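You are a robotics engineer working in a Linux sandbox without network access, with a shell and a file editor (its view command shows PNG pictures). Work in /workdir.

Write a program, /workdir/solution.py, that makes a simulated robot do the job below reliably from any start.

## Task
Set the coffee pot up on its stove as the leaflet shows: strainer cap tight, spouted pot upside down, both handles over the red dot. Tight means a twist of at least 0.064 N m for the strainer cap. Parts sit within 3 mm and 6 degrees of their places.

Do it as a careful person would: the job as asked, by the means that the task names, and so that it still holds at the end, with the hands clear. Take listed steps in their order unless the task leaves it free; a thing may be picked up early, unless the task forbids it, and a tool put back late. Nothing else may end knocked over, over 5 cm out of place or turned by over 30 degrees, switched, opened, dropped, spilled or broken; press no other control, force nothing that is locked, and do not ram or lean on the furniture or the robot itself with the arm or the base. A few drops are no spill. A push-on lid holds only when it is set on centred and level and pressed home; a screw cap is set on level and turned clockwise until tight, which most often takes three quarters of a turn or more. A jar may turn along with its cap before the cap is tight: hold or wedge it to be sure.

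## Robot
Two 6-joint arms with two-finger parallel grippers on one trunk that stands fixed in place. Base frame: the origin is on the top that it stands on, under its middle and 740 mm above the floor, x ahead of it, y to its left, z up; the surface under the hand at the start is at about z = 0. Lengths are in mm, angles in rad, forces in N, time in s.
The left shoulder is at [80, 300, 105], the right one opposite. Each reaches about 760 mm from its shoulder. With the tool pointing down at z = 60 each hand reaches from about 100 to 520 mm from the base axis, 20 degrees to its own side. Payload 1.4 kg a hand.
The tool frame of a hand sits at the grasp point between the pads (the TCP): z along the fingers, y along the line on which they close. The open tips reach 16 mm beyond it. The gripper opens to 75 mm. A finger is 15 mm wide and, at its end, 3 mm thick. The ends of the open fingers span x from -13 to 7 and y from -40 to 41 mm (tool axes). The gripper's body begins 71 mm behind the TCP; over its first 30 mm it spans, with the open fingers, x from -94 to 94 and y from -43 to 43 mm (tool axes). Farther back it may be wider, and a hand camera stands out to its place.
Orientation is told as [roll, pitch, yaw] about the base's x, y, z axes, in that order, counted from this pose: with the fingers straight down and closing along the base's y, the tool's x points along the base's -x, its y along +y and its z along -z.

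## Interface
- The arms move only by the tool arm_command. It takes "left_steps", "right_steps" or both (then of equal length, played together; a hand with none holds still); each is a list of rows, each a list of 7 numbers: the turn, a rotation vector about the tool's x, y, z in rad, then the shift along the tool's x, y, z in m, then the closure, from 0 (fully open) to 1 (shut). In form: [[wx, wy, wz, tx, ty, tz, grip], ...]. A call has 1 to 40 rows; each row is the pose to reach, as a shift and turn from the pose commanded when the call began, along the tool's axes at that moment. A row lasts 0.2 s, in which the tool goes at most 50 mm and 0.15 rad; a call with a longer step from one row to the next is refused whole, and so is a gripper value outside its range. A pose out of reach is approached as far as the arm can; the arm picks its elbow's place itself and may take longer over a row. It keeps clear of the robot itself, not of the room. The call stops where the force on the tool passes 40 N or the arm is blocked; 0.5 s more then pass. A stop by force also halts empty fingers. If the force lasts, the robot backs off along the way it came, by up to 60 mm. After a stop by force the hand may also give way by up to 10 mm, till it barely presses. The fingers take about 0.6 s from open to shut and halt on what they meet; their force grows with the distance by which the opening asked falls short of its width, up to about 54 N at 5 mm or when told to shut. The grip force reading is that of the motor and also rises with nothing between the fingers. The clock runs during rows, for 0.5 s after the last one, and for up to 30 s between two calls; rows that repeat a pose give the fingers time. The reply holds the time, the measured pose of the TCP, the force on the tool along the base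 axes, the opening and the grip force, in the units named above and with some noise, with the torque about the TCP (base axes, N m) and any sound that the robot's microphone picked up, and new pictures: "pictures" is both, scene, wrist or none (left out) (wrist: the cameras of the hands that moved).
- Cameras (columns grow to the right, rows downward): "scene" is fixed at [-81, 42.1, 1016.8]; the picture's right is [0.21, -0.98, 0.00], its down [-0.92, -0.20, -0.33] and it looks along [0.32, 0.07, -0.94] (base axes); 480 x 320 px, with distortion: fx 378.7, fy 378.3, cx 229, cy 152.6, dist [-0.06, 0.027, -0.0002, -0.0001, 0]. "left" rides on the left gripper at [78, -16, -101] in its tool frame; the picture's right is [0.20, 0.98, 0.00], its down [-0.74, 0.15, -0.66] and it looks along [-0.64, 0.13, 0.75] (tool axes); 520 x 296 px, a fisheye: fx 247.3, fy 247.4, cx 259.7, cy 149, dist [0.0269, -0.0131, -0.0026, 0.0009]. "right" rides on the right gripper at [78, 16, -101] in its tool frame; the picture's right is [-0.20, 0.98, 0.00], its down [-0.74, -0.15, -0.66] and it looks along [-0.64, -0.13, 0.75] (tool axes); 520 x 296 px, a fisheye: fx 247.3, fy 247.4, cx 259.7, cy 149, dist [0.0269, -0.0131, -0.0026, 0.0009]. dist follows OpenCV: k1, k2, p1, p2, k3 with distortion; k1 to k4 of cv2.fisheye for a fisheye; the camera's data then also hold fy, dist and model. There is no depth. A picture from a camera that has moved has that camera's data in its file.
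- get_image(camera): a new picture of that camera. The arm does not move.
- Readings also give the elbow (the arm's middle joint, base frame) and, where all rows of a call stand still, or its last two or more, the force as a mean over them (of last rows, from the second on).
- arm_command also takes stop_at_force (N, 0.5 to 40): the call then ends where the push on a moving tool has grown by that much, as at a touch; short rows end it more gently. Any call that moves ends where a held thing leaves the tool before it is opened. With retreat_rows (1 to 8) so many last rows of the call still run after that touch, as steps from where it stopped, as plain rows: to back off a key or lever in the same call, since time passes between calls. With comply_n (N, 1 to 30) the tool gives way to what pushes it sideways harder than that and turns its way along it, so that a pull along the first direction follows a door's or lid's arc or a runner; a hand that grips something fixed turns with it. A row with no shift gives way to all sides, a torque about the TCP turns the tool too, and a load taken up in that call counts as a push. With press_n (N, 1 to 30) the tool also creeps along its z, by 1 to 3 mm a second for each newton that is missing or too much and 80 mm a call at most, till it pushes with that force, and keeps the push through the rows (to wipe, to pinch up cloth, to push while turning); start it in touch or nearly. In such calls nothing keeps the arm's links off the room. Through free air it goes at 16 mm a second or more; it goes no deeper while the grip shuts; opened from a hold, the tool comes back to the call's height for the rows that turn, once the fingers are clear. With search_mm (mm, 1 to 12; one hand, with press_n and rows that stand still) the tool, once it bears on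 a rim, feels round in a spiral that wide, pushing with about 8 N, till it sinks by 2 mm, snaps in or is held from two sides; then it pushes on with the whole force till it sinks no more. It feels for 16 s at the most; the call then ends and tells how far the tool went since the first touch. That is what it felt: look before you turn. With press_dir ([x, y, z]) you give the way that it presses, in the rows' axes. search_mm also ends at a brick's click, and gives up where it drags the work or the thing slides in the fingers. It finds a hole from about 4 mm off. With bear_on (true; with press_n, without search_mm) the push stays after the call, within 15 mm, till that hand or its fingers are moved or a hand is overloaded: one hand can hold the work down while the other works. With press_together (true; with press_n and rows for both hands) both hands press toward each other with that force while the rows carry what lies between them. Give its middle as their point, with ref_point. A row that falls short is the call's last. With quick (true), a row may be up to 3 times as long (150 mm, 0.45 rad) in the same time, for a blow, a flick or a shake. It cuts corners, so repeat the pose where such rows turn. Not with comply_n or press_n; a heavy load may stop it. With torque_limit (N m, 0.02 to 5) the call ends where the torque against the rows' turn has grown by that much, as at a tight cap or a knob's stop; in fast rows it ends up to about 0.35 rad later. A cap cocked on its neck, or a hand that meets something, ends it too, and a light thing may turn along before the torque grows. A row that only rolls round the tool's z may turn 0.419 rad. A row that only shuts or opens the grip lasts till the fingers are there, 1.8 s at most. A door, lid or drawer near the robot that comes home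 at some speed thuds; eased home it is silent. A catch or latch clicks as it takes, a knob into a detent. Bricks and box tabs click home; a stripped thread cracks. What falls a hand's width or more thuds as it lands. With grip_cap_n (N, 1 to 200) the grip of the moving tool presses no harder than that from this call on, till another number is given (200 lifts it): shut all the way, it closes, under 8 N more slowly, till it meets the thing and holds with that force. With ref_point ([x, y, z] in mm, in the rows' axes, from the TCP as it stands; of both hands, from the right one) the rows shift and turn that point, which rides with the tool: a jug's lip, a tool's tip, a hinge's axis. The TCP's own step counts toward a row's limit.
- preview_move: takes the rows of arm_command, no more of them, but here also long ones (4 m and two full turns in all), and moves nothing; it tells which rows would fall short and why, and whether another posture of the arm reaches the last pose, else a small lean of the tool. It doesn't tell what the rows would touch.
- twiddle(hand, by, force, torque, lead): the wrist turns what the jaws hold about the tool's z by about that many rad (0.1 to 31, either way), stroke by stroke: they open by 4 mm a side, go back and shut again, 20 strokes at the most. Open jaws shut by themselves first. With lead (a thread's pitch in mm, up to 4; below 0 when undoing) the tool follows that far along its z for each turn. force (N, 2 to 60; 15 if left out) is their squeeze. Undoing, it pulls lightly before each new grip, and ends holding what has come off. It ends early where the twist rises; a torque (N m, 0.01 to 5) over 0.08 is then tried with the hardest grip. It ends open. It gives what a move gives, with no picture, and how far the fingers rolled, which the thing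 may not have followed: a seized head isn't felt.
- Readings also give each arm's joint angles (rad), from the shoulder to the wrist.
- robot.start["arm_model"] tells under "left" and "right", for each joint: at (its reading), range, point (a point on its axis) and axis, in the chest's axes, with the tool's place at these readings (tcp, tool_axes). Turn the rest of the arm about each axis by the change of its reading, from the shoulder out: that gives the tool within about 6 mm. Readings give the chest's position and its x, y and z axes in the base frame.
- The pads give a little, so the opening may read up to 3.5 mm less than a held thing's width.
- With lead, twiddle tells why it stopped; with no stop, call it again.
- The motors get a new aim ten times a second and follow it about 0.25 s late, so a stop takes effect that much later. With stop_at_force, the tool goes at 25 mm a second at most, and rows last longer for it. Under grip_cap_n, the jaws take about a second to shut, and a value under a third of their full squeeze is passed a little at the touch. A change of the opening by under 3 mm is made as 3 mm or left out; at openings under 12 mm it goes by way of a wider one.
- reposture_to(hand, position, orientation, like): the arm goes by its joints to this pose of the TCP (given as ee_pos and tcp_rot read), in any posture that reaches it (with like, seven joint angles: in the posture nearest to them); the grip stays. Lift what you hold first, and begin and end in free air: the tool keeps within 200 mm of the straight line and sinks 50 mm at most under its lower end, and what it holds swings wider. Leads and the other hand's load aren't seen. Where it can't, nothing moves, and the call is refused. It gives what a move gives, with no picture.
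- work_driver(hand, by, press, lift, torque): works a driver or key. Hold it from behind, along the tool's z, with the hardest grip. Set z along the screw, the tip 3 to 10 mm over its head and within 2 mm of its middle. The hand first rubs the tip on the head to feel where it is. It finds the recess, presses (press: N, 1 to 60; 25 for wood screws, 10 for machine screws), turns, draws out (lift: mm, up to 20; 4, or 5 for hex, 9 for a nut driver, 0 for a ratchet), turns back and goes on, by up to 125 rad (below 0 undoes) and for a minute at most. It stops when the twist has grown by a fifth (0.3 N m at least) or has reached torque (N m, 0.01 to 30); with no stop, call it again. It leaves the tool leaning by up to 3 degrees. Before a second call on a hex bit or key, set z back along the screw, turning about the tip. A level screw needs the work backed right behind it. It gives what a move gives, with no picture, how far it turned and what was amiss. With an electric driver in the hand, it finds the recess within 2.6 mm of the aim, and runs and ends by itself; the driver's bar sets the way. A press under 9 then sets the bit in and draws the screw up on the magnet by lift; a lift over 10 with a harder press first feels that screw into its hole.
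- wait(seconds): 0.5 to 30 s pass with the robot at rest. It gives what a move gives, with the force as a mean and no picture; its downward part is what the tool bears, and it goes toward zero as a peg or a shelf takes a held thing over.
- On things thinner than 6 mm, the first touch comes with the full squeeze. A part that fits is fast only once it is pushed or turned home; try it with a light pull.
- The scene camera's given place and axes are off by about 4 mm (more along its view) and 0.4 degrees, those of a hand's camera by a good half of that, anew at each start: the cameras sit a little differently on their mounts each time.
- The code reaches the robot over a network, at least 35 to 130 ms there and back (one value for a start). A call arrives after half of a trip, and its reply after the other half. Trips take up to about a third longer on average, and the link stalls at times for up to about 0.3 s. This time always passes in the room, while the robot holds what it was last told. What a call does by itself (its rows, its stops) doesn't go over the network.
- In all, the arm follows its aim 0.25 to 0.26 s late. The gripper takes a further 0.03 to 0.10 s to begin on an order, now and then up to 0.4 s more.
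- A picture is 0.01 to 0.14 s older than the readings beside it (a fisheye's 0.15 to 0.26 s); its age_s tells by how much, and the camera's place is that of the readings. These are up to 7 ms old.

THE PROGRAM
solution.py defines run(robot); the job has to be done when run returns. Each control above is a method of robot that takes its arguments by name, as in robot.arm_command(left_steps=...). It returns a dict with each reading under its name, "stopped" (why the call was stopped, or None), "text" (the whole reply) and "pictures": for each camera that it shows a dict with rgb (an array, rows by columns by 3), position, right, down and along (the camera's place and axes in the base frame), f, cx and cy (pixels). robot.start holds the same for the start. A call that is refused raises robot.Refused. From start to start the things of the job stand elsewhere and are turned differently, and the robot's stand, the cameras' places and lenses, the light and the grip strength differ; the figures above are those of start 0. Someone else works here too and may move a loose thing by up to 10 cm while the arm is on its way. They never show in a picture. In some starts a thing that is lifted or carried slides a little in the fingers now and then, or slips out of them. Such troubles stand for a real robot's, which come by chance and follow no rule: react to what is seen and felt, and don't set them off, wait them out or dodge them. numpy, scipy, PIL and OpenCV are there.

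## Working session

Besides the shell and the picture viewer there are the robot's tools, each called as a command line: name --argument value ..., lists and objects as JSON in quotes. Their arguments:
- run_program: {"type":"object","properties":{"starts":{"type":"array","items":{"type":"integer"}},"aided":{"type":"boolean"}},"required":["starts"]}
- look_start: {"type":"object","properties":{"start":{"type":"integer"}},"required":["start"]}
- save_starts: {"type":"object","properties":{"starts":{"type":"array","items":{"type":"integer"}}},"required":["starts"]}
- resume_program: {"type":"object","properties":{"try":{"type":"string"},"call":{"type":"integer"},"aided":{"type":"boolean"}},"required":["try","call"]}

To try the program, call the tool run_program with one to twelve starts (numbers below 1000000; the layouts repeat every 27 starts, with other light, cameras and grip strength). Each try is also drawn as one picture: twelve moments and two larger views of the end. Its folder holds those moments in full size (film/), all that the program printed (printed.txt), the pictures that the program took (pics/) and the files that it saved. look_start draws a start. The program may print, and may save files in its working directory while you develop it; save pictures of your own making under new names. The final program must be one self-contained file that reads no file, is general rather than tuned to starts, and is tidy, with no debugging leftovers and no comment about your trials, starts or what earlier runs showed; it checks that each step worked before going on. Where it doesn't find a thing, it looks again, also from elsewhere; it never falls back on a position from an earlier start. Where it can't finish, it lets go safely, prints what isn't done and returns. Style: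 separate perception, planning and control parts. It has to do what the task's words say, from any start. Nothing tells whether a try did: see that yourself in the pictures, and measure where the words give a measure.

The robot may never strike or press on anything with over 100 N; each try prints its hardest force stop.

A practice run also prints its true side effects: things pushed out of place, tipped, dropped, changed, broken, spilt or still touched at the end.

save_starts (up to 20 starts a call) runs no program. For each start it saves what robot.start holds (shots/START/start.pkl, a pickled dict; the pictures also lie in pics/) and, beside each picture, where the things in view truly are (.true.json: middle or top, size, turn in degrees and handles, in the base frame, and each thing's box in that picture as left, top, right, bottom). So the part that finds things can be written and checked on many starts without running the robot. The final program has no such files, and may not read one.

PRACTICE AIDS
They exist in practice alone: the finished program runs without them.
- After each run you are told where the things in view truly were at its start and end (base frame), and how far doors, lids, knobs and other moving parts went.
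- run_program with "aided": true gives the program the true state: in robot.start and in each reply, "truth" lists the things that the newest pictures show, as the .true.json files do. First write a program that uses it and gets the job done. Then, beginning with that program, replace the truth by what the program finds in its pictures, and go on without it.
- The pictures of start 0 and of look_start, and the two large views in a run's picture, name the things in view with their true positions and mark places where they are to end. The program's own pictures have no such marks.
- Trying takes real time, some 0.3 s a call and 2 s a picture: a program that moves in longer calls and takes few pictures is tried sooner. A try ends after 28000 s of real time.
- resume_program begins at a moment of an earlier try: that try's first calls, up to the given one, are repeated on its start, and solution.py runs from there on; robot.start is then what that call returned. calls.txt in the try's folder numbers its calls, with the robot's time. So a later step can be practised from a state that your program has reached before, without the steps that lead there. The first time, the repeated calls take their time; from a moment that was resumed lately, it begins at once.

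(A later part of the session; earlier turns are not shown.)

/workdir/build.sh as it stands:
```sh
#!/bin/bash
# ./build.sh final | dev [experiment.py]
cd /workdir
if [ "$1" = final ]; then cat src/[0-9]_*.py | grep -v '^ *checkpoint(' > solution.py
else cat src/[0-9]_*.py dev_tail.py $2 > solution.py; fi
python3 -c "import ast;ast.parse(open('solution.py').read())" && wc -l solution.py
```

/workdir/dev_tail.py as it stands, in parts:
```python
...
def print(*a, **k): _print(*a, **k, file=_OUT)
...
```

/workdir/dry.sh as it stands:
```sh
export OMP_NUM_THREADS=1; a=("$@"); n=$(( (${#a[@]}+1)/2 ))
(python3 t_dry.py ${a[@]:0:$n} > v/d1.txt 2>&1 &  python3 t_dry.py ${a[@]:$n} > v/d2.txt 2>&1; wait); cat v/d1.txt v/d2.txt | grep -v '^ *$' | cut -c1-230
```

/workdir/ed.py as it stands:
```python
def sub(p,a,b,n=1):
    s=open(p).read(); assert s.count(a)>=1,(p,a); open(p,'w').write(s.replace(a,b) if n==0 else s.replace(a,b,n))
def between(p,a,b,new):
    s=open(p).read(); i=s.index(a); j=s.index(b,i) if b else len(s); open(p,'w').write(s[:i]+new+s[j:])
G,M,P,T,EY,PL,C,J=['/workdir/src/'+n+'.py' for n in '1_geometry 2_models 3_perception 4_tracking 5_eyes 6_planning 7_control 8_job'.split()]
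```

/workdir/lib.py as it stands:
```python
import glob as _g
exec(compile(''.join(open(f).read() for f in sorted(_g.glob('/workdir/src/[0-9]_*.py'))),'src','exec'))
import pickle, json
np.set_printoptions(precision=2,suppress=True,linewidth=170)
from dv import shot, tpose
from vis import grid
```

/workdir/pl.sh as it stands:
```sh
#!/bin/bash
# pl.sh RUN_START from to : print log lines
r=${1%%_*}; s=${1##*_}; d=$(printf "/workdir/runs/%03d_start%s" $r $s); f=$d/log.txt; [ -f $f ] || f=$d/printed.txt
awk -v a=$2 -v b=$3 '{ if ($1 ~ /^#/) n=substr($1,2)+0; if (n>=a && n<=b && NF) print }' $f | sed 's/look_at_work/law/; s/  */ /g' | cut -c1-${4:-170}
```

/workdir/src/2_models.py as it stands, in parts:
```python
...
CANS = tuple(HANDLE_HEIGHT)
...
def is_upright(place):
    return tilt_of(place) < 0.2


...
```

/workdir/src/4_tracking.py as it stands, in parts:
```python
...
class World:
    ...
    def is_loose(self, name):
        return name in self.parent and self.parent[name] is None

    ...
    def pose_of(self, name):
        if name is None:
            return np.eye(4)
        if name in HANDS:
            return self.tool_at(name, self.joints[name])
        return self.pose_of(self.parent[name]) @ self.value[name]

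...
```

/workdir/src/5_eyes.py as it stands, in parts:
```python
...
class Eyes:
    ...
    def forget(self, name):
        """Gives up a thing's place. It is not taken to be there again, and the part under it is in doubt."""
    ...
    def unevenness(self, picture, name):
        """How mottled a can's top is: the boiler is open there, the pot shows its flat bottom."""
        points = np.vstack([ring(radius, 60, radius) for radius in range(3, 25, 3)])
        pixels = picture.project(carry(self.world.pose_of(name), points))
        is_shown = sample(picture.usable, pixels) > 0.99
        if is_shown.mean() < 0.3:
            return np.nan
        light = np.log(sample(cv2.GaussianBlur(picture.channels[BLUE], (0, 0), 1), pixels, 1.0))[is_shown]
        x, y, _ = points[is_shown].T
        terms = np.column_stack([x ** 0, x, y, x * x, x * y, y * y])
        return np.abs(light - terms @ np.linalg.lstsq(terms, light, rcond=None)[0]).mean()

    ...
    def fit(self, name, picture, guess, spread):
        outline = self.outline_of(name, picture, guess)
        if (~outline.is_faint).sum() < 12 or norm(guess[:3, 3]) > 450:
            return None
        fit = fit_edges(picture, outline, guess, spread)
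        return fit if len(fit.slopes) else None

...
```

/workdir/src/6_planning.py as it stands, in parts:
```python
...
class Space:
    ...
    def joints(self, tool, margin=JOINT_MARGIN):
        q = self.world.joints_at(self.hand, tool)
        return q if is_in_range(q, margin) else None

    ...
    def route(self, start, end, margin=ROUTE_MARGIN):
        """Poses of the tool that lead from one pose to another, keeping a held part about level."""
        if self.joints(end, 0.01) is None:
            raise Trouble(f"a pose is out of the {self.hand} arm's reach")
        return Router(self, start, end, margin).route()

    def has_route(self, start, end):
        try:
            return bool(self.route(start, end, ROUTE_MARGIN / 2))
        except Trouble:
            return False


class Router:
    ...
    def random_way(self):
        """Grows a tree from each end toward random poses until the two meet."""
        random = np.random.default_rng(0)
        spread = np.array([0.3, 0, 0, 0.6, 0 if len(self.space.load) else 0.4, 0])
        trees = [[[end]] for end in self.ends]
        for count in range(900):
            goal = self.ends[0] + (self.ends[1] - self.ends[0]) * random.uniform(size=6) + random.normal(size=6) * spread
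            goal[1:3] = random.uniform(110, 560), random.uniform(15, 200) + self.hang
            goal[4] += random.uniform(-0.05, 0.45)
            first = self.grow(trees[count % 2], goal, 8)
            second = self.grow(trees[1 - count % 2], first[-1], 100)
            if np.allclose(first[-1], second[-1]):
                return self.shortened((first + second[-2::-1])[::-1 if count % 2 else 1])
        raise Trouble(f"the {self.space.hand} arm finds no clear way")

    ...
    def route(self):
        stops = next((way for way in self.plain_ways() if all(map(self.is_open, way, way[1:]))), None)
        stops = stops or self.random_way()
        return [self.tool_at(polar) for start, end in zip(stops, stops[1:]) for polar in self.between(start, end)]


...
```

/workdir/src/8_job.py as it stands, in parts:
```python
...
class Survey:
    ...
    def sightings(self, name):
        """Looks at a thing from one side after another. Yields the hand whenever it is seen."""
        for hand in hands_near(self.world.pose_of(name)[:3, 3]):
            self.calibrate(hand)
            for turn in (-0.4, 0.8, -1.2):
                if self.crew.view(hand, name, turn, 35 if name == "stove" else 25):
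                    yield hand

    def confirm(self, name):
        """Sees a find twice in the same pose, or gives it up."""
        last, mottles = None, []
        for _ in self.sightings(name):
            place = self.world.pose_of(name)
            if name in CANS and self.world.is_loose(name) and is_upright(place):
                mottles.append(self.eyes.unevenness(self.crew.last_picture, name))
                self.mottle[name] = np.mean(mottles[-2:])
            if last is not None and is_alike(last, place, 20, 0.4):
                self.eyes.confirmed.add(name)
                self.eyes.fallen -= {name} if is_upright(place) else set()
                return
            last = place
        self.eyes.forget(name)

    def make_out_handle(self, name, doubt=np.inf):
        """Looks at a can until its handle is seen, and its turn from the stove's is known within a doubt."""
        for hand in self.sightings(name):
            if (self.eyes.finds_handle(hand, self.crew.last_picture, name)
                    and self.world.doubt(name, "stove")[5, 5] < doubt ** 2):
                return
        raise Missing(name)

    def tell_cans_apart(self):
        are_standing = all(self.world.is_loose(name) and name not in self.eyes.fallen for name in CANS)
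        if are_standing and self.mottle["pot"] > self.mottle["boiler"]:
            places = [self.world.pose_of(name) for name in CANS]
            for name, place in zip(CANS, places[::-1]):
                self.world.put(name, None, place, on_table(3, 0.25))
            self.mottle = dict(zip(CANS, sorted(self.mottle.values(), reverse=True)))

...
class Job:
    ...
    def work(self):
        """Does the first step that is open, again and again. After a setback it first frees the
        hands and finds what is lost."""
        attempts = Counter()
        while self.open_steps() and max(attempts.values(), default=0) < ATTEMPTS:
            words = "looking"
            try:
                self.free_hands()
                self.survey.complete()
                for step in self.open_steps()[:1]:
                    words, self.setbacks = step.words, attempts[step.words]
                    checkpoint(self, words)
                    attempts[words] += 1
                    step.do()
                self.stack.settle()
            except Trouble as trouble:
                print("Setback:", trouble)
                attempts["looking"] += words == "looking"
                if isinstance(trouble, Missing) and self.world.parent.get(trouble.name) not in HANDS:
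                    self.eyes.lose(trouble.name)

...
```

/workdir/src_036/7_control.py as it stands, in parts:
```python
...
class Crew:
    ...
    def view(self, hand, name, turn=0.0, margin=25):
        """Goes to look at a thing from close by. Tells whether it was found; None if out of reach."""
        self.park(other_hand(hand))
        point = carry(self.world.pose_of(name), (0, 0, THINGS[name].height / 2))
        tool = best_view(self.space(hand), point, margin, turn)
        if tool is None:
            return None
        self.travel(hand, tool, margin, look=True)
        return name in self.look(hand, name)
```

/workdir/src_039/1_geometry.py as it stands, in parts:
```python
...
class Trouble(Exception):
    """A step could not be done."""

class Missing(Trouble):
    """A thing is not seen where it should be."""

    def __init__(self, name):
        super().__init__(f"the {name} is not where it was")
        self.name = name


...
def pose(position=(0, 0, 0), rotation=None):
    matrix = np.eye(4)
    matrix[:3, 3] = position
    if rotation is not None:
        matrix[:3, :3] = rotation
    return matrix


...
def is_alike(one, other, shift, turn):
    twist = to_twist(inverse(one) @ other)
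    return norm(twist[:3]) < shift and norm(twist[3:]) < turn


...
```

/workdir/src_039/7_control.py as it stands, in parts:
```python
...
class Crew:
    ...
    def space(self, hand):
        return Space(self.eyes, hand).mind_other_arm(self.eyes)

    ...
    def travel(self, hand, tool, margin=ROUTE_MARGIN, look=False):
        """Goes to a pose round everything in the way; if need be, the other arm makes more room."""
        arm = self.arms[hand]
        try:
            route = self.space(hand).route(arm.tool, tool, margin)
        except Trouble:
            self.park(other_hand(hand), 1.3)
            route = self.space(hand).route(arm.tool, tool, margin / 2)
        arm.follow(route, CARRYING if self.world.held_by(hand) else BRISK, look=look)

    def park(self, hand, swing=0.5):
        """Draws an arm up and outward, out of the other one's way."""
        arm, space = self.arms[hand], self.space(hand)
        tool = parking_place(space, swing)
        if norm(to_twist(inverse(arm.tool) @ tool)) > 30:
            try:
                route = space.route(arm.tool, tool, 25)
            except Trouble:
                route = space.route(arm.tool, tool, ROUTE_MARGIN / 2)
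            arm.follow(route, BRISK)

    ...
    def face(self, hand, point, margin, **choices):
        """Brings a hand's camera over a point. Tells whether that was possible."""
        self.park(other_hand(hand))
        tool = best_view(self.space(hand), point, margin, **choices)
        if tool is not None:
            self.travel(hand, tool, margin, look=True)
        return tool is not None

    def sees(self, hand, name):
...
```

```bash
cd /workdir && python3 - <<'E'
from ed import *
sub(G,'''class Missing(Trouble):''','''class NoWay(Trouble):
    """No clear way leads to a pose."""


class Missing(Trouble):''')
sub(PL,'''        raise Trouble(f"the {self.space.hand} arm finds no clear way")''','''        raise NoWay(f"the {self.space.hand} arm finds no clear way")''')
sub(PL,'''        if self.joints(end, 0.01) is None:
            raise Trouble(f"a pose''','''        if self.joints(end, 0.01) is None:
            raise NoWay(f"a pose''')
sub(PL,'''ROUTE_MARGIN / 2))
        except Trouble:''','''ROUTE_MARGIN / 2))
        except NoWay:''')
sub(C,'''            route = self.space(hand).route(arm.tool, tool, margin)
        except Trouble:''','''            route = self.space(hand).route(arm.tool, tool, margin)
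        except NoWay:''')
sub(C,'''                route = space.route(arm.tool, tool, 25)
            except Trouble:''','''                route = space.route(arm.tool, tool, 25)
            except NoWay:''')
sub(C,'''        if tool is not None:
            self.travel(hand, tool, margin, look=True)
        return tool is not None
''','''        if tool is None:
            return False
        try:
            self.travel(hand, tool, margin, look=True)
        except NoWay:
            return False
        return True
''')
sub(EY,'''        """How mottled a can's top is: the boiler is open there, the pot shows its flat bottom."""''','''        """How mottled a can's top is, if it shows: the boiler is open there, the pot has its flat bottom."""''')
sub(EY,'''            return np.nan''','''            return None''')
sub(J,'''                mottles.append(self.eyes.unevenness(self.crew.last_picture, name))
                self.mottle[name] = np.mean(mottles[-2:])
''','''                mottle = self.eyes.unevenness(self.crew.last_picture, name)
                if mottle is None:
                    continue
                mottles.append(mottle)
                self.mottle[name] = np.mean(mottles[-2:])
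''')
sub(J,'''        are_standing = all(self.world.is_loose(name) and name not in self.eyes.fallen for name in CANS)
''','''        are_standing = all(self.world.is_loose(name) and name not in self.eyes.fallen for name in CANS)
''')
E
./pl.sh 38_46 0 400 150 | grep -n -v '^#[0-9]* view.*stove' | awk 'NR>0' | sed -n 1,140p | cut -c1-150 | tail -95
```

```text
46:#70 check l basket | bas 0.90/20/2 
47:#71 home_in l basket | bas 1.00/20/1 
48:#73 grip l basket | bas 1.00/20/1 
49:#74 lift l basket | bas 0.95/20/0 
50:#74 checkpoint basket held left lean -0.74 merit 24
51:#76 put_down l basket | bas 0.40/20/0 bas 0.50/20/2 bas 0.40/20/3 bas 0.20/19/3 cap 0.97/64/1 NOT SEEN {'basket'} 
52:#86 sightings l basket | bas 0.49/97/2 bas 0.63/97/2 bas 0.39/96/9 bas 0.16/96/14 bas 0.15/96/26 bas 0.18/96/6 bas 0.08/96/15 bas 0.06/96/11 bas 0.
53:#87 sightings l basket | bas 0.22/97/11 bas 0.40/97/37 bas 0.33/97/35 bas 0.24/97/32 bas 0.02/50/31 bas 0.00/50/4 bas 0.14/72/13 bas 0.00/72/6 bas 
54:#88 sightings l basket | bas 0.76/97/9 bas 0.79/97/9 bas 0.71/97/4 bas 0.79/97/9 bas 0.22/96/12 bas 0.24/96/9 bas 0.26/97/27 bas 0.29/97/27 bas 0.2
55:#90 sightings r basket | bas 0.12/89/4 bas 0.38/89/45 bas 0.07/42/0 bas 0.31/42/34 bas 0.05/89/35 bas 0.34/89/41 bas 0.36/89/12 bas 0.37/89/5 bas 0
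56:#91 sightings r basket | bas 0.42/87/14 bas 0.41/87/13 bas 0.26/90/24 bas 0.34/90/28 bas 0.05/42/8 bas 0.22/42/25 bas 0.27/89/25 bas 0.28/89/36 bas
57:#91 checkpoint right
58:#93 check l basket | bas 0.61/74/4 cap 0.86/64/1 
59:#94 check l basket | bas 0.52/64/1 cap 0.91/64/0 
60:#95 check l basket | bas 0.57/38/3 cap 1.00/12/0 
61:#97 grip l basket | bas 0.59/33/0 bas 0.58/34/1 cap 1.00/12/0 
62:#98 lift l basket | bas 0.62/32/1 bas 0.73/34/1 cap 0.93/27/1 
63:#98 checkpoint basket held left lean 1.00 merit 21
64:#100 put_down l basket | NOT SEEN {'basket'} 
65:#111 sightings l basket | bas 0.90/86/1 bas 0.93/86/1 bas 0.14/98/4 bas 0.18/98/18 bas 0.16/97/16 bas 0.19/97/16 bas 0.26/96/3 bas 0.31/96/5 bas 0.
66:#112 sightings l basket | bas 0.83/86/1 bas 0.86/86/1 bas 0.11/72/10 bas 0.12/72/11 bas 0.35/50/2 bas 0.39/50/12 bas 0.14/97/1 bas 0.31/97/7 bas 0.
67:#113 check l boiler | boi 0.89/88/1 bur 1.00/32/4 bas 0.95/92/2 cap 0.89/60/3 
68:#114 check l boiler | boi 0.93/88/0 bur 0.97/32/1 bas 0.90/92/3 cap 0.91/64/1 
69:#115 check l boiler | boi 0.84/79/1 bur 1.00/32/1 bas 0.90/92/1 cap 0.76/51/0 
70:#117 grip l boiler | boi 0.80/59/0 bur 1.00/32/0 bas 0.87/92/0 cap 0.86/51/0 
71:#123 sightings l boiler | boi 0.60/30/0 boi 0.67/30/1 boi 0.29/77/3 boi 0.25/76/3 boi 0.23/71/4 boi 0.25/71/4 boi 0.26/76/6 boi 0.13/73/14 boi 0.03
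72:#124 sightings l boiler | boi 0.52/25/3 boi 0.67/24/3 boi 0.60/31/11 boi 0.86/34/3 boi 0.00/16/4 boi 0.00/16/2 boi 0.00/26/0 boi 0.00/26/3 boi 0.00
73:#125 sightings l boiler | boi 0.47/50/6 boi 0.61/52/2 boi 0.15/87/3 boi 0.28/87/8 boi 0.50/52/1 boi 0.49/52/1 boi 0.50/32/3 boi 0.56/32/3 boi 0.00/
74:#127 sightings r boiler | boi 0.12/26/4 boi 0.23/26/3 boi 0.32/25/1 boi 0.38/24/0 boi 0.30/20/1 boi 0.30/20/0 boi 0.24/21/1 boi 0.25/20/0 boi 0.00/
75:#128 sightings r boiler | boi 0.38/29/3 boi 0.59/29/9 boi 0.08/24/1 boi 0.21/24/4 boi 0.38/21/1 boi 0.38/21/0 boi 0.00/14/1 boi 0.00/14/0 boi 0.00/
76:#129 sightings r boiler | boi 0.35/23/2 boi 0.25/20/2 boi 0.71/21/2 boi 0.70/20/2 boi 0.19/16/0 boi 0.50/14/1 boi 0.07/15/1 boi 0.07/15/0 boi 0.00/
77:#136 scan_spot l | sto 0.86/58/1 bur 1.00/17/0 pot 1.00/86/0 
78:#137 scan_spot l | 
79:#138 sightings l boiler | boi 0.52/88/2 boi 0.89/88/1 boi 0.19/78/14 boi 0.30/78/18 boi 0.05/52/4 boi 0.09/52/6 boi 0.15/44/1 boi 0.17/44/5 boi 0.3
80:#139 sightings l boiler | boi 0.53/50/6 boi 0.54/50/2 boi 0.53/50/5 boi 0.60/50/2 bur 1.00/32/0 bas 1.00/92/1 cap 1.00/21/0 
81:#140 sightings l boiler | boi 0.22/79/5 boi 0.84/79/35 boi 0.75/24/6 boi 0.74/23/6 boi 0.09/70/1 boi 0.12/69/4 boi 0.70/88/6 boi 0.95/88/7 boi 0.70
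82:#142 sightings r boiler | boi 0.38/48/6 boi 0.40/48/7 boi 0.66/74/37 boi 0.35/74/14 bur 1.00/32/0 bas 0.97/92/1 
83:#143 sightings r boiler | boi 0.15/88/6 boi 0.48/88/10 boi 0.77/88/1 boi 0.99/88/0 boi 0.14/49/10 boi 0.18/49/10 boi 0.00/21/5 boi 0.05/21/1 boi 0.
84:#144 sightings r boiler | boi 0.12/74/8 boi 0.39/74/12 boi 0.23/48/25 boi 0.50/48/8 bur 1.00/32/0 NOT SEEN {'boiler'} 
85:#146 scan_spot l | bur 0.94/32/1 pot 1.00/44/1 
86:#147 scan_spot l | sto 0.90/139/1 bas 0.93/90/2 cap 0.98/64/0 
87:#148 scan_spot l | bas 0.93/91/1 
88:#150 scan_spot r | bur 1.00/32/1 cap 1.00/39/0 
89:#151 scan_spot r | 
90:#153 scan_spot r | bas 0.89/80/1 cap 0.97/36/3 
91:#154 scan_spot r | 
92:#155 scan_spot r | sto 0.93/126/0 bur 1.00/32/0 cap 0.93/42/1 pot 1.00/61/2 
93:#156 scan_spot r | 
94:#158 scan_spot l | sto 0.88/128/2 bur 0.94/32/4 
95:#158 TROUBLE ('could not find the boiler',) complete<experiment<run<<module><_run_code<_run_module_as_main
96:#161 sightings r boiler | NOT SEEN {'boiler'} 
97:#162 sightings r boiler | boi 0.22/36/4 boi 0.37/35/3 boi 0.18/31/8 boi 0.60/20/36 boi 0.00/29/0 boi 0.03/34/0 
98:#163 sightings r boiler | NOT SEEN {'boiler'} 
99:#166 sightings r boiler | NOT SEEN {'boiler'} 
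100:#167 sightings r boiler | boi 0.20/35/4 boi 0.39/36/3 boi 0.05/57/0 boi 0.06/51/19 boi 0.00/20/0 boi 0.00/20/0 NOT SEEN {'boiler'} 
101:#168 sightings r boiler | NOT SEEN {'boiler'} 
102:#176 scan_spot l | pot 0.98/64/1 
103:#178 scan_spot r | sto 0.94/114/2 
104:#179 sightings r boiler | boi 0.20/30/1 boi 0.21/24/2 boi 0.22/18/0 boi 0.26/19/0 boi 0.09/22/1 boi 0.10/21/0 boi 0.11/23/2 boi 0.00/25/0 boi 0.00
105:#180 sightings r boiler | boi 0.40/25/1 boi 0.40/25/1 boi 0.33/24/0 boi 0.38/24/1 boi 0.36/14/1 boi 0.85/13/2 boi 0.47/15/1 boi 0.50/16/0 boi 0.00
106:#181 sightings r boiler | boi 0.36/22/1 boi 0.41/22/1 boi 0.33/27/0 boi 0.41/27/0 boi 0.31/18/0 boi 0.39/18/0 boi 0.03/36/0 boi 0.08/26/2 boi 0.00
107:#183 sightings l boiler | boi 0.30/23/2 boi 0.39/23/2 boi 0.53/17/1 boi 0.88/17/6 boi 0.00/16/1 boi 0.06/17/0 boi 0.06/18/3 boi 0.00/20/0 sto 0.88
108:#184 sightings l boiler | boi 0.32/27/1 boi 0.31/27/0 boi 0.28/29/1 boi 0.25/36/5 boi 0.25/20/0 boi 0.25/20/1 boi 0.33/21/7 boi 0.30/20/2 boi 0.00
109:#185 sightings l boiler | boi 0.03/39/0 boi 0.05/37/1 boi 0.12/54/8 boi 0.00/54/1 boi 0.03/30/0 boi 0.07/31/1 boi 0.14/22/0 boi 0.09/22/0 boi 0.00
110:#186 scan_spot l | 
111:#187 scan_spot l | sto 0.90/106/1 cap 0.97/64/1 
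112:#188 sightings l boiler | boi 0.11/36/1 boi 0.16/38/3 boi 0.45/29/2 boi 0.45/29/2 boi 0.18/79/4 boi 0.38/74/7 boi 0.15/26/6 boi 0.30/27/5 boi 0.45
113:#189 sightings l boiler | boi 0.28/29/0 boi 0.25/28/0 boi 0.21/24/0 boi 0.24/21/2 boi 0.38/21/0 boi 0.38/21/0 boi 0.13/38/1 boi 0.19/32/4 boi 0.00
114:#190 sightings l boiler | boi 0.17/46/9 boi 0.16/50/0 boi 0.15/33/0 boi 0.16/31/0 boi 0.16/80/8 boi 0.12/80/9 boi 0.16/43/5 boi 0.09/44/3 boi 0.09
115:#193 sightings r boiler | boi 0.14/28/1 boi 0.21/28/1 boi 0.33/45/17 boi 0.58/45/23 boi 0.08/26/1 boi 0.15/27/9 boi 0.37/35/23 boi 0.26/35/13 boi 
116:#194 sightings r boiler | boi 0.05/19/0 boi 0.00/18/0 boi 0.00/26/2 boi 0.00/26/1 sto 0.98/48/0 cap 0.95/56/1 NOT SEEN {'boiler'} 
117:#195 sightings r boiler | boi 0.21/28/0 boi 0.18/28/0 boi 0.19/26/1 boi 0.35/23/1 boi 0.24/22/0 boi 0.33/18/1 boi 0.31/64/8 boi 0.35/64/4 boi 0.18
118:#197 scan_spot l | 
119:#199 scan_spot r | sto 0.91/104/0 bur 1.00/16/3 
120:#201 scan_spot r | 
121:#203 scan_spot r | sto 0.90/86/0 
122:#204 sightings r boiler | boi 0.25/24/0 boi 0.21/24/0 boi 0.41/44/5 boi 0.44/43/5 boi 0.35/64/5 boi 0.49/64/10 boi 0.28/32/4 boi 0.44/32/3 boi 0.2
123:#205 sightings r boiler | sto 0.99/108/1 bur 1.00/32/1 NOT SEEN {'boiler'} 
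124:#206 sightings r boiler | boi 0.07/30/2 boi 0.17/24/2 boi 0.30/45/1 boi 0.42/51/5 boi 0.08/37/2 boi 0.06/36/2 sto 0.93/94/0 bur 1.00/32/0 cap 1.00
125:#208 sightings l boiler | boi 0.15/20/0 boi 0.22/18/1 boi 0.21/28/1 boi 0.18/28/1 boi 0.26/23/4 boi 0.36/22/2 boi 0.20/27/9 boi 0.15/29/2 boi 0.24
126:#209 sightings l boiler | boi 0.29/28/1 boi 0.32/28/1 boi 0.14/29/1 boi 0.17/30/1 boi 0.43/21/5 boi 0.43/21/1 boi 0.08/38/1 boi 0.15/34/2 boi 0.11
127:#210 sightings l boiler | boi 0.38/29/1 boi 0.38/26/1 boi 0.52/29/2 boi 0.64/28/2 boi 0.25/20/0 boi 0.29/21/0 boi 0.25/20/1 boi 0.40/20/0 boi 0.06
128:#211 scan_spot l | sto 0.82/67/1 
129:#214 scan_spot l | sto 0.86/14/0 pot 1.00/64/8 
130:#215 scan_spot l | bas 0.92/83/0 
131:#217 scan_spot l | 
132:#220 sightings r boiler | NOT SEEN {'boiler'} 
133:#220 TROUBLE ('the right arm finds no clear way',) random_way<route<route<travel<face<view
134:#221 TROUBLE ('the right arm finds no clear way',) random_way<route<route<travel<face<view
135:#227 sightings r boiler | NOT SEEN {'boiler'} 
136:#227 TROUBLE ('the right arm finds no clear way',) random_way<route<route<travel<face<view
137:#228 TROUBLE ('the right arm finds no clear way',) random_way<route<route<travel<face<view
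138:#234 sightings r boiler | NOT SEEN {'boiler'} 
139:#234 TROUBLE ('the right arm finds no clear way',) random_way<route<route<travel<face<view
140:#235 TROUBLE ('the right arm finds no clear way',) random_way<route<route<travel<face<view
```

```bash
cd /workdir && cat lg.py | head -50; python3 lg.py 38_46 138,139,140,142,143,144 1.0
```

```text
from lib import *
import glob,sys
def folder(run):
    a=str(run).split('_'); return glob.glob('/workdir/runs/%03d_start%s'%(int(a[0]),a[1] if len(a)>1 else '*'))[0]
def load(run):
    d=folder(run); L=pickle.load(open(d+'/log.pkl','rb'))
    for e in L:
        for c,p in e.get('pics',{}).items(): p['rgb']=cv2.imdecode(np.frombuffer(p['rgb'],np.uint8),1)
    return L
def calls(L): return {e['n']:e for e in L if 'reply' in e}
def looks(L): return {e['n']:e for e in L if e['call']=='look'}
def truth(e):
    out={}
    for t in e['reply'].get('truth') or []:
        n=t['name'].split()[-1]; out[n]=np.r_[tpose(n,t)[:2],t['foot_top_z'],t['yaw'],t['tilt']]
    return out
def rebuild(L,n,which='after'):
    k=looks(L)[n]; w=World(); w.__dict__.update({a:(dict(b) if isinstance(b,dict) else b.copy()) for a,b in k['before'].items()})
    if which=='after': w.__dict__.update({a:dict(b) for a,b in k['after'].items()})
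    e=Eyes(w); e.opening=dict(k['opening']); e.leaflet=k['leaflet']; h=k['hand']
    return w,e,h,e.prepare(h,calls(L)[n]['pics'][h])
def draw(L,n,scale=1,over=True):
    c=calls(L)[n]; im=cv2.resize(list(c['pics'].values())[0]['rgb'][...,::-1],None,fx=scale,fy=scale,interpolation=cv2.INTER_CUBIC).copy()
    if n in looks(L) and over:
        w,e,h,p=rebuild(L,n)
        for name in w.things():
            g=w.relative(name,(h,'camera'))[0]; o=e.outline_of(name,p,g)
            for u in p.pixels(carry(g,o.points)): cv2.circle(im,tuple(int(x) for x in ((u+.5)*scale-.5)*8),8 if scale>1 else 5,(0,255,0),-1,cv2.LINE_AA,3)
    cv2.putText(im,str(n),(40,20),0,.6,(255,0,255),2); return im
def state(run,n):
    """world, eyes, stack at a checkpoint"""
    L=pickle.load(open(folder(run)+'/log.pkl','rb')); e=[e for e in L if e['call']=='checkpoint' and e['n']==n][-1]
    w=World(); w.__dict__.update(e['state']['world']); ey=Eyes(w); ey.__dict__.update(e['state']['eyes']); ey.fixtures=[Solid(*f) for f in e['fixtures']]
    ey.fixtures[:len(MAST)+len(ARM_STANDS)]=MAST+ARM_STANDS
    st=Stack(w); st.__dict__.update(e['state']['stack']); return w,ey,st,e['more']
if __name__=='__main__':
    L=load(sys.argv[1]); ns=[int(x) for x in sys.argv[2].split(',')]; sc=float(sys.argv[3]) if len(sys.argv)>3 else 1
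    for n in ns: print(n,{k:v.round(0).tolist() for k,v in truth(calls(L)[n]).items() if k!='leaflet'} if len(sys.argv)>4 else '')
    cv2.imwrite('v/a.png',grid([draw(L,n,sc) for n in ns],3 if sc<=1 else 2))Traceback (most recent call last):
  File "/workdir/lg.py", line 37, in <module>
    L=load(sys.argv[1]); ns=[int(x) for x in sys.argv[2].split(',')]; sc=float(sys.argv[3]) if len(sys.argv)>3 else 1
  File "/workdir/lg.py", line 6, in load
    d=folder(run); L=pickle.load(open(d+'/log.pkl','rb'))
                     ~~~~~~~~~~~^^^^^^^^^^^^^^^^^^^^^^^^^
EOFError: Ran out of input
```

View /workdir/v/a.png

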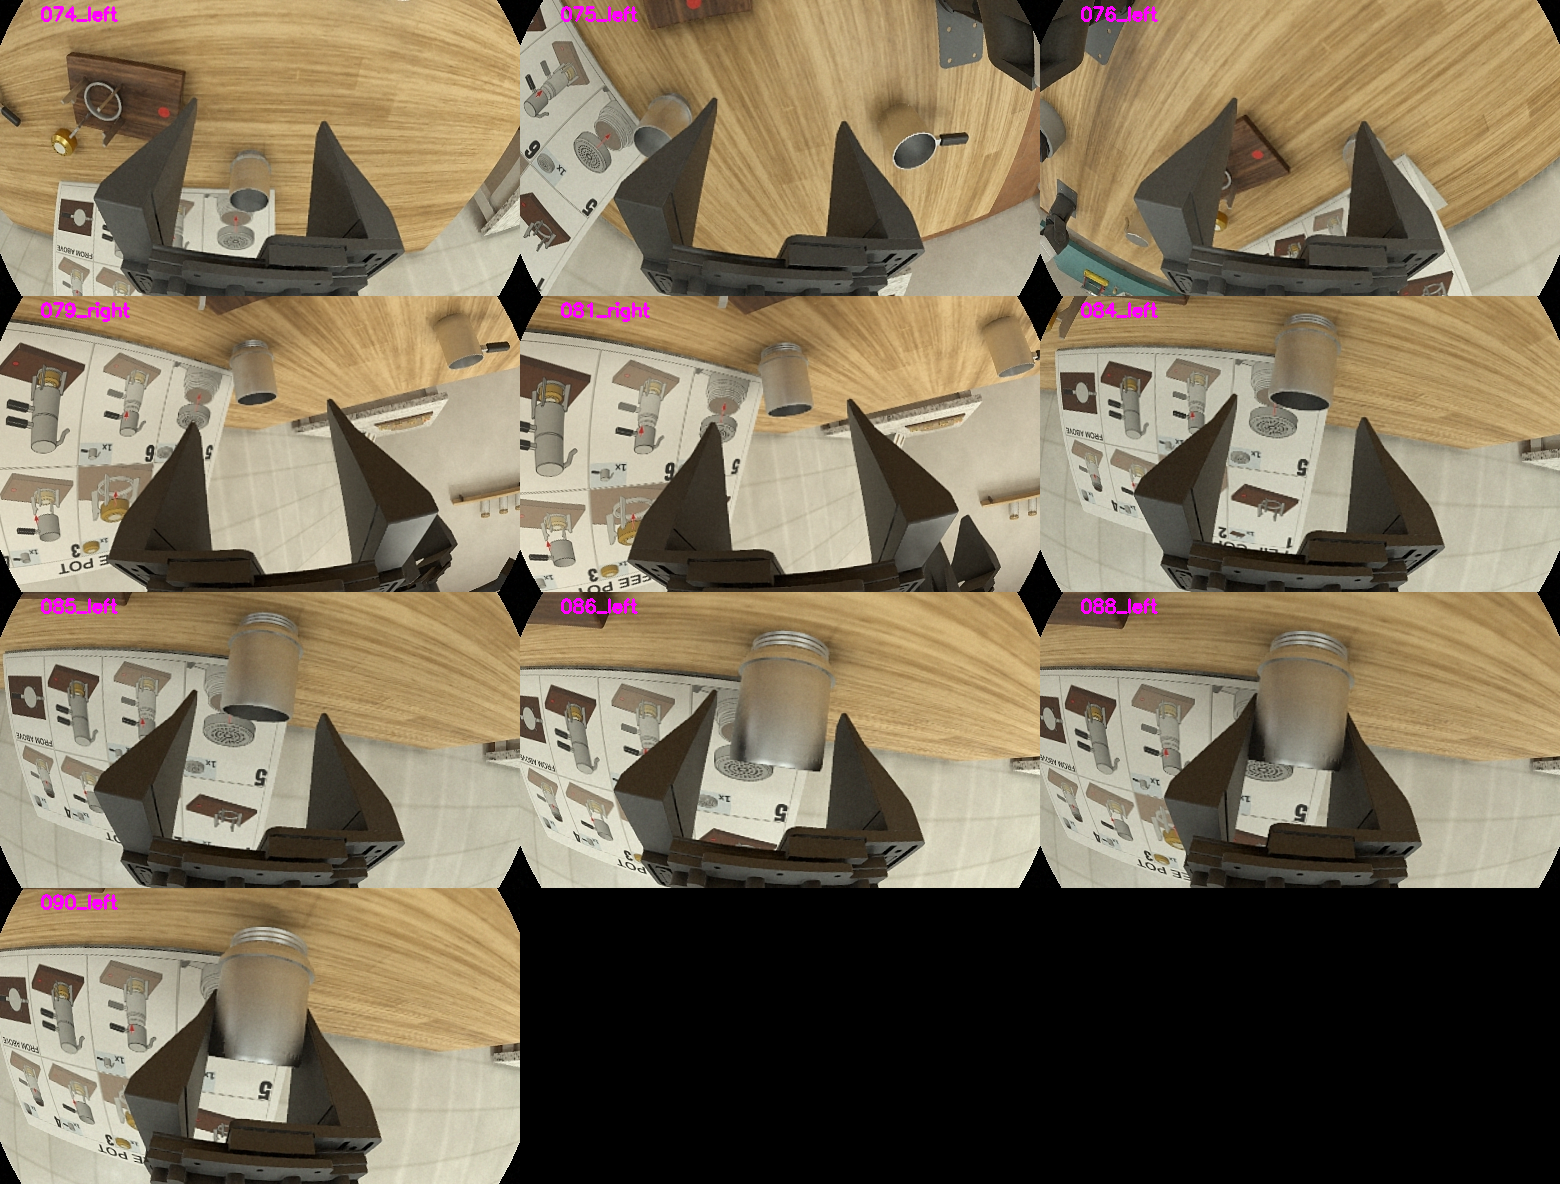

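```bash
cd /workdir && cat pv.py; ls runs/038_start46 runs/038_start46/pics | head -20; python3 pv.py 38_46 123 144
```

```text
import sys,glob,cv2,numpy as np
from vis import grid
run=sys.argv[1].split('_'); d='runs/%03d_start%s/pics/'%(int(run[0]),run[1]); a,b=int(sys.argv[2]),int(sys.argv[3])
fs=[f for f in sorted(glob.glob(d+'*.png')) if a<=int(f.split('/')[-1].split('_')[0])<=b and (len(sys.argv)>4 or 'scene' not in f)][:15]
ims=[]
for f in fs:
    im=cv2.resize(cv2.imread(f),(520,296)); cv2.putText(im,f.split('/')[-1][:-4],(40,20),0,.6,(255,0,255),2); ims.append(im)
cv2.imwrite('v/a.png',grid(ims,3))
runs/038_start46:
calls.txt
film
film.png
log.pkl
log.txt
pics
printed.txt
solution.py

runs/038_start46/pics:
000_left.json
000_left.png
000_right.json
000_right.png
000_scene.json
000_scene.png
006_scene.json
006_scene.png
007_right.json
```

View /workdir/v/a.png

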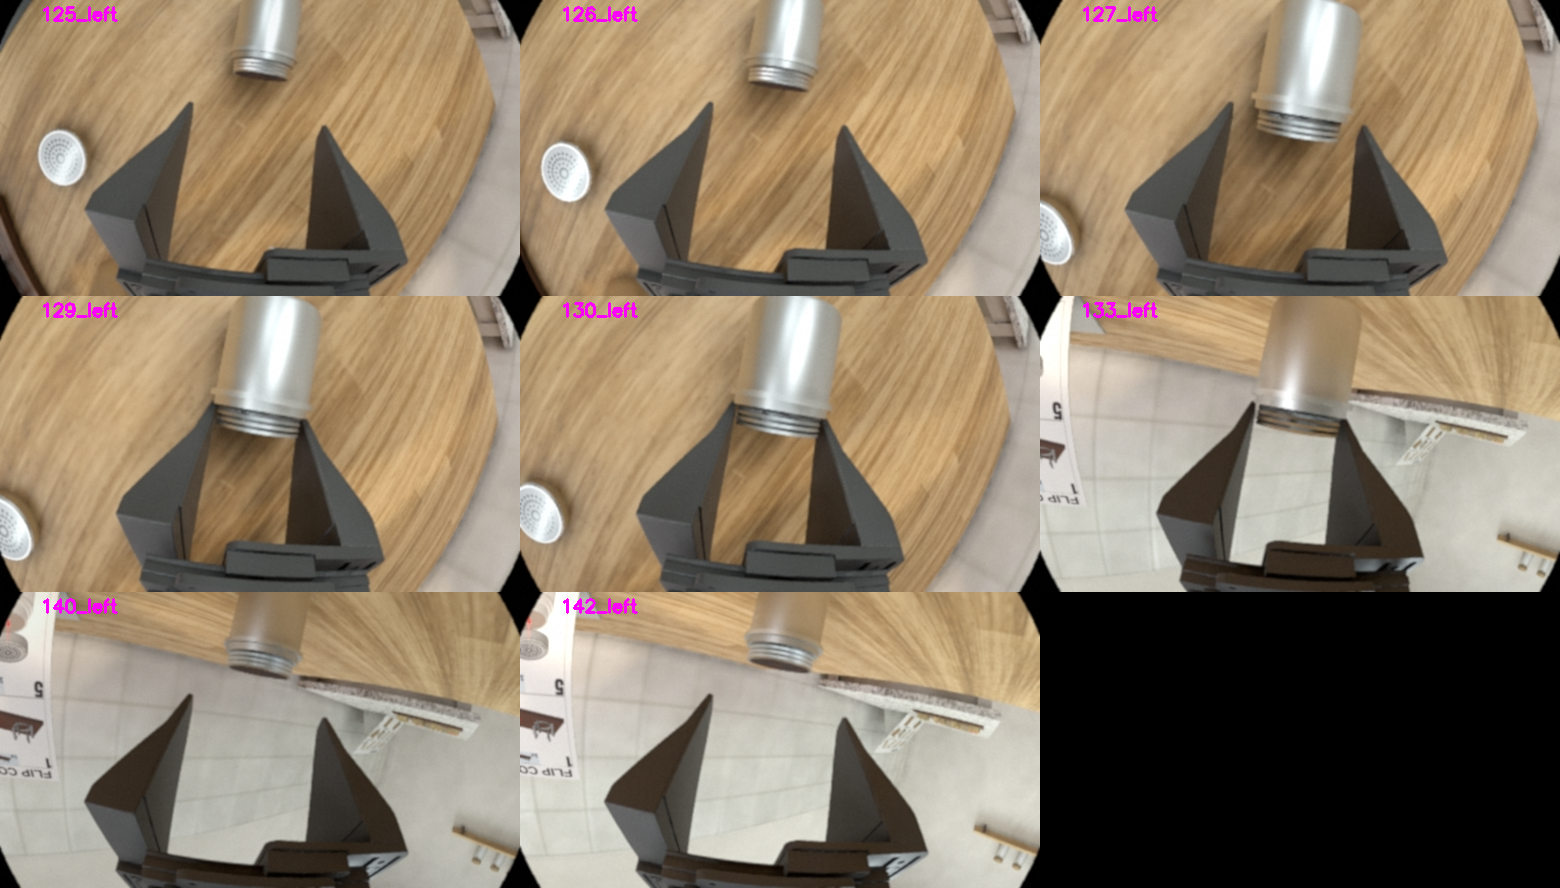

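```bash
cd /workdir && ls runs/038_start46/pics/*.png | sed 's/.*\///' | awk -F_ '$1>150 && $1<215' | tr '\n' ' '; python3 pv.py 38_46 165 205
```

```text
151_left.png 157_scene.png 158_left.png 159_left.png 160_left.png 162_right.png 164_right.png 165_right.png 166_scene.png 169_scene.png 170_scene.png 172_left.png 173_left.png 174_left.png 175_left.png 176_left.png 179_right.png 180_right.png 181_right.png 183_left.png 184_left.png 185_left.png 188_right.png 189_right.png 191_right.png 192_right.png 193_right.png 194_right.png 197_left.png 199_scene.png 200_right.png 201_right.png 202_right.png 204_scene.png 205_right.png 206_right.png 207_right.png 211_scene.png 212_scene.png 
```

View /workdir/v/a.png

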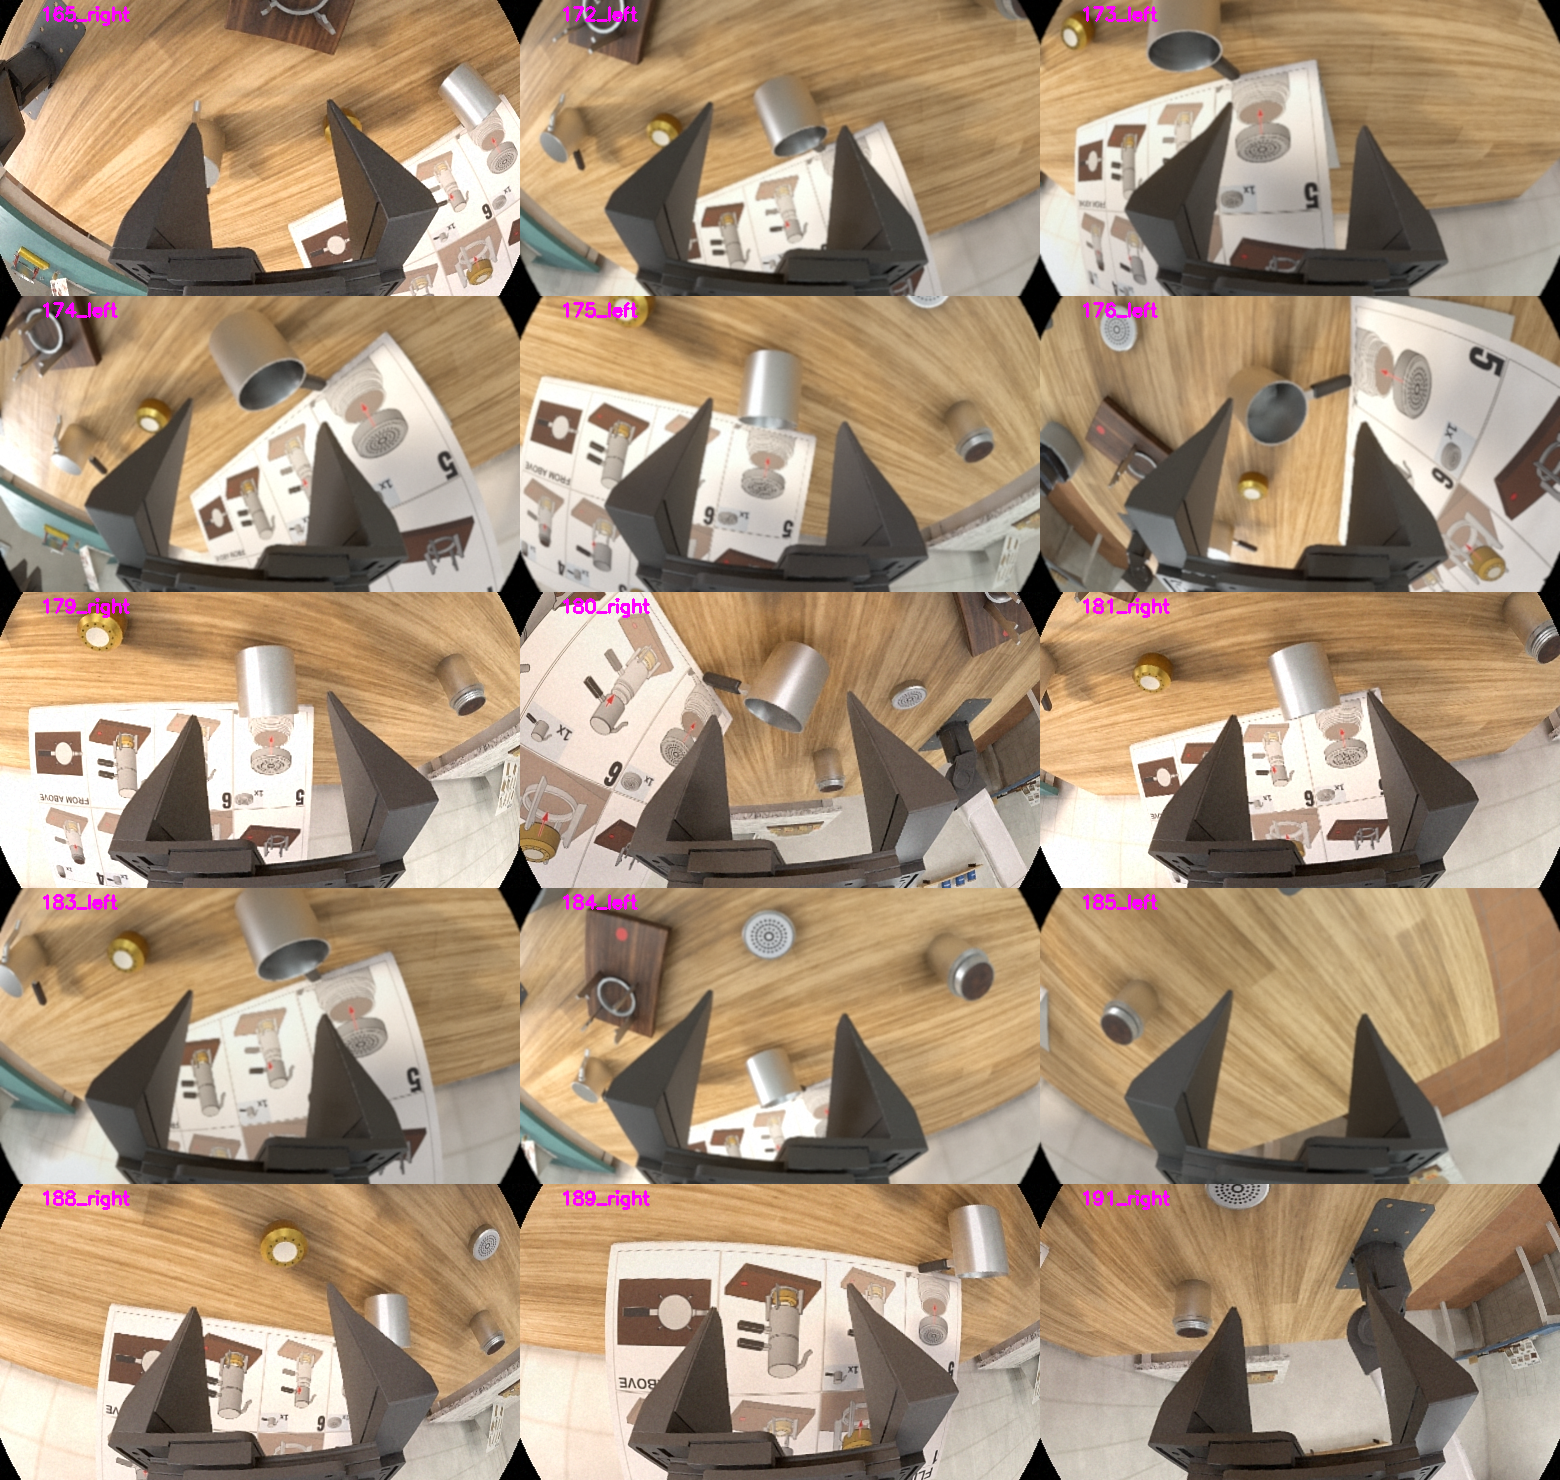

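```bash
cd /workdir && python3 - <<'E'
from ed import *
between(J,'''    def confirm(self, name):''','''    def make_out_handle''','''    def confirm(self, name):
        """Sees a find twice in the same pose, or gives it up."""
        places, mottles = [], []
        for _ in self.sightings(name):
            place = self.world.pose_of(name)
            if name in CANS and self.world.is_loose(name) and is_upright(place):
                mottle = self.eyes.unevenness(self.crew.last_picture, name)
                if mottle is None:
                    continue
                mottles.append(mottle)
                self.mottle[name] = np.mean(mottles[-2:])
            if any(is_alike(earlier, place, 20, 0.4) for earlier in places):
                self.eyes.confirmed.add(name)
                self.eyes.fallen -= {name} if is_upright(place) else set()
                return
            places.append(place)
        self.eyes.forget(name)

''')
sub(J,'''            except Trouble as trouble:
                print("Setback:", trouble)''','''            except (Trouble, np.linalg.LinAlgError) as trouble:
                print("Setback:", trouble)''')
E
./build.sh dev && time ./dry.sh 0 4 104 7
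```

```text
2830 solution.py
Traceback (most recent call last):
  File "/workdir/t_dry.py", line 61, in <module>
    job.run()
    ~~~~~~~^^
  File "src", line 2718, in run
  File "src", line 2708, in work
  File "src", line 2617, in place
  File "src", line 2190, in make_out_handle
  File "src", line 1219, in finds_handle
AttributeError: 'NoneType' object has no attribute 'pose' and no __dict__ for setting new attributes
Traceback (most recent call last):
  File "/workdir/t_dry.py", line 61, in <module>
    job.run()
    ~~~~~~~^^
  File "src", line 2718, in run
  File "src", line 2708, in work
  File "src", line 2617, in place
  File "src", line 2190, in make_out_handle
  File "src", line 1219, in finds_handle
AttributeError: 'NoneType' object has no attribute 'pose' and no __dict__ for setting new attributes
real	0m3.401s
user	0m6.466s
sys	0m0.096s
```

```bash
cd /workdir && cat t_dry.py; cat build.sh
```

```text
exec(open("lib.py").read())
import time,sys,os
def checkpoint(h,label,**k):
    if 'transfer' in k: t=k['transfer']; OUT.append('%s:%s%.2f/%.0f'%(label[:3],t.hand[0],to_polar('left',t.hold)[4],t.merit))
class R:
    Refused=KeyError
def follow(s,tools,speed,is_free=True,look=False):
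    q=s.waypoints(tools); s.world.joints[s.hand]=q[-1]
def set_opening(s,o,rows=3,**k):
    n=s.world.held_by(s.hand) or ('cap' if o==PARTS['cap'].width-10 else None)
    s.eyes.opening[s.hand]=max(o,PARTS[n].width-1) if n else o; s.closure=1-o/75
def press(s,tools,push):
    s.world.joints[s.hand]=s.waypoints(tools)[-1]; return .22 if JOB.screwing.turned+.1>THREAD_ANGLE else .05
Arm.follow,Arm.set_opening,Arm.press_along,Arm.relax=follow,set_opening,press,lambda s:None
def look(s,hand,*w):
    s.world.covariance*=0.01; return set(s.world.things())
Crew.look=look
Eyes.unevenness=lambda s,p,n:1.*(n=='boiler')
v0=Crew.view
def view(s,h,n,*a):
    r=v0(s,h,n,*a)
    if r is None: OUT.append('(noview %s %s)'%(h[0],n[:3]))
    return r
Crew.view=view
ps0=plan_stroke
def plan_stroke(e,p,k):
    s=ps0(e,p,k); OUT.append('[screw %s l%.2f %d]'%(s.hand[0],s.lean,s.span*5.73+1)); return s
r0=Space.route
def why(s,tool):
    q=s.joints(tool,-1); b=arm_balls(s.hand,q,s.fingers,tool); d=s.solids.distances(b[2:,:3])-s.berths-b[2:,3]; i,j=np.unravel_index(d.argmin(),d.shape)
    return '%s c%.0f (solid %d/%d at %s ball %d: %.0f)'%(to_polar(s.hand,tool)[:5].round(2),s.clearance(tool),i,len(d),s.solids.frames[i,:3,3].round(),j+2,d.min())
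def route(s,a,b,m=ROUTE_MARGIN):
    try:
        t0=time.time(); r=r0(s,a,b,m)
        if time.time()-t0>.7: OUT.append('{%.1fs}'%(time.time()-t0))
        return r
    except Trouble:
        pickle.dump((s,a,b),open('v/route%d.pkl'%i,'wb'))
        t='\n    route %s m%d %s -> %s\n'%(s.hand,m,why(s,a),why(s,b))
        if t not in OUT: OUT.append(t)
        raise
Space.route=route
def print2(*a):
    t='\n    !!'+' '.join(map(str,a))[:70]+'\n'
    if t not in OUT: OUT.append(t)
P=print; print=print2
for i in map(int,sys.argv[1:]):
    s,T=shot(i%100); OUT=[]
    for k in (27,54):
        if os.path.exists(f'shots/{i%100+k}'): T={**shot(i%100+k)[1],**T}
    r=R(); r.start=s; JOB=job=Job(r); t0=time.time()
    if i>=100:
        rnd=np.random.default_rng(i)
        for h in HANDS:
            w=job.world; w.value[h,'offset']=rnd.normal(size=6)*[.015,.015,.015,.03,.03,.03]; a=pose(FOOT[h]+(300,0,90),DOWN)
            w.value[h,'base']=pose(a[:3,3]-w.tool_at(h,joints_for(h,a))[:3,3]+rnd.normal(size=3)*2)@w.value[h,'base']
    pic=job.eyes.prepare('scene',s['pictures']['scene'])
    job.eyes.find_leaflet(pic); job.eyes.map_table(pic)
    for n in THINGS: job.world.put(n,None,upright(*T[n][:2],0,T[n][2]),on_table(1,.01))
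    job.survey.scan_scene=lambda *a:None
    job.run()
    P('%2d st(%3d,%4d) %.0fs'%(i,*T['stove'][:2],time.time()-t0),{k:v.round(1).tolist() for k,v in T.items()} if os.environ.get('V') else '',' '.join(OUT),flush=True)
#!/bin/bash
# ./build.sh final | dev [experiment.py]
cd /workdir
if [ "$1" = final ]; then cat src/[0-9]_*.py | grep -v '^ *checkpoint(' > solution.py
else cat src/[0-9]_*.py dev_tail.py $2 > solution.py; fi
python3 -c "import ast;ast.parse(open('solution.py').read())" && wc -l solution.py
```

```bash
cd /workdir && sed -i 's/^v0=Crew.view/Eyes.finds_handle=lambda *a:True\nv0=Crew.view/' t_dry.py && time ./dry.sh 0 4 104 7
```

```text
 0 st(211,  46) 17s  bur:r0.38/34 boi:l0.12/32 bas:l0.38/30 {0.8s} cap:l0.25/32 {1.2s} [screw l l0.25 15] pot:l-0.30/24 
    route left m12 [ -0.89 437.32  71.14   1.89  -0.3 ] c15 (solid 18/25 at [ 60. 300.  55.] ball 2: 39) -> [ -1.04 293.49 209.14  -2.15  -0.3 ] c17 (solid 18/25 at [ 60. 300.  55.] ball 2: 51)
 {1.0s} 
    route left m25 [ -1.04 293.49 209.    -2.15  -0.3 ] c17 (solid 13/28 at [211.  47. 149.] ball 28: 17) -> [ -0.88 218.9  217.84  -0.55   0.6 ] c42 (solid 21/28 at [ 60. 300.  55.] ball 2: 42)
 4 st(122,-119) 17s  bur:l0.38/34 boi:l0.25/31 bas:l0.38/28 cap:l0.38/30 [screw r l0.25 13] pot:r0.38/22
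104 st(122,-119) 17s  bur:l0.38/34 boi:l0.25/30 bas:l0.38/28 cap:l0.38/30 [screw r l0.12 13] pot:r0.38/23
 7 st(178, -13) 9s  bur:r0.38/34 boi:l0.12/34 bas:r0.38/30 cap:l0.25/32 [screw l l0.25 15] pot:r0.25/27
real	0m33.984s
user	1m0.336s
sys	0m0.085s
```

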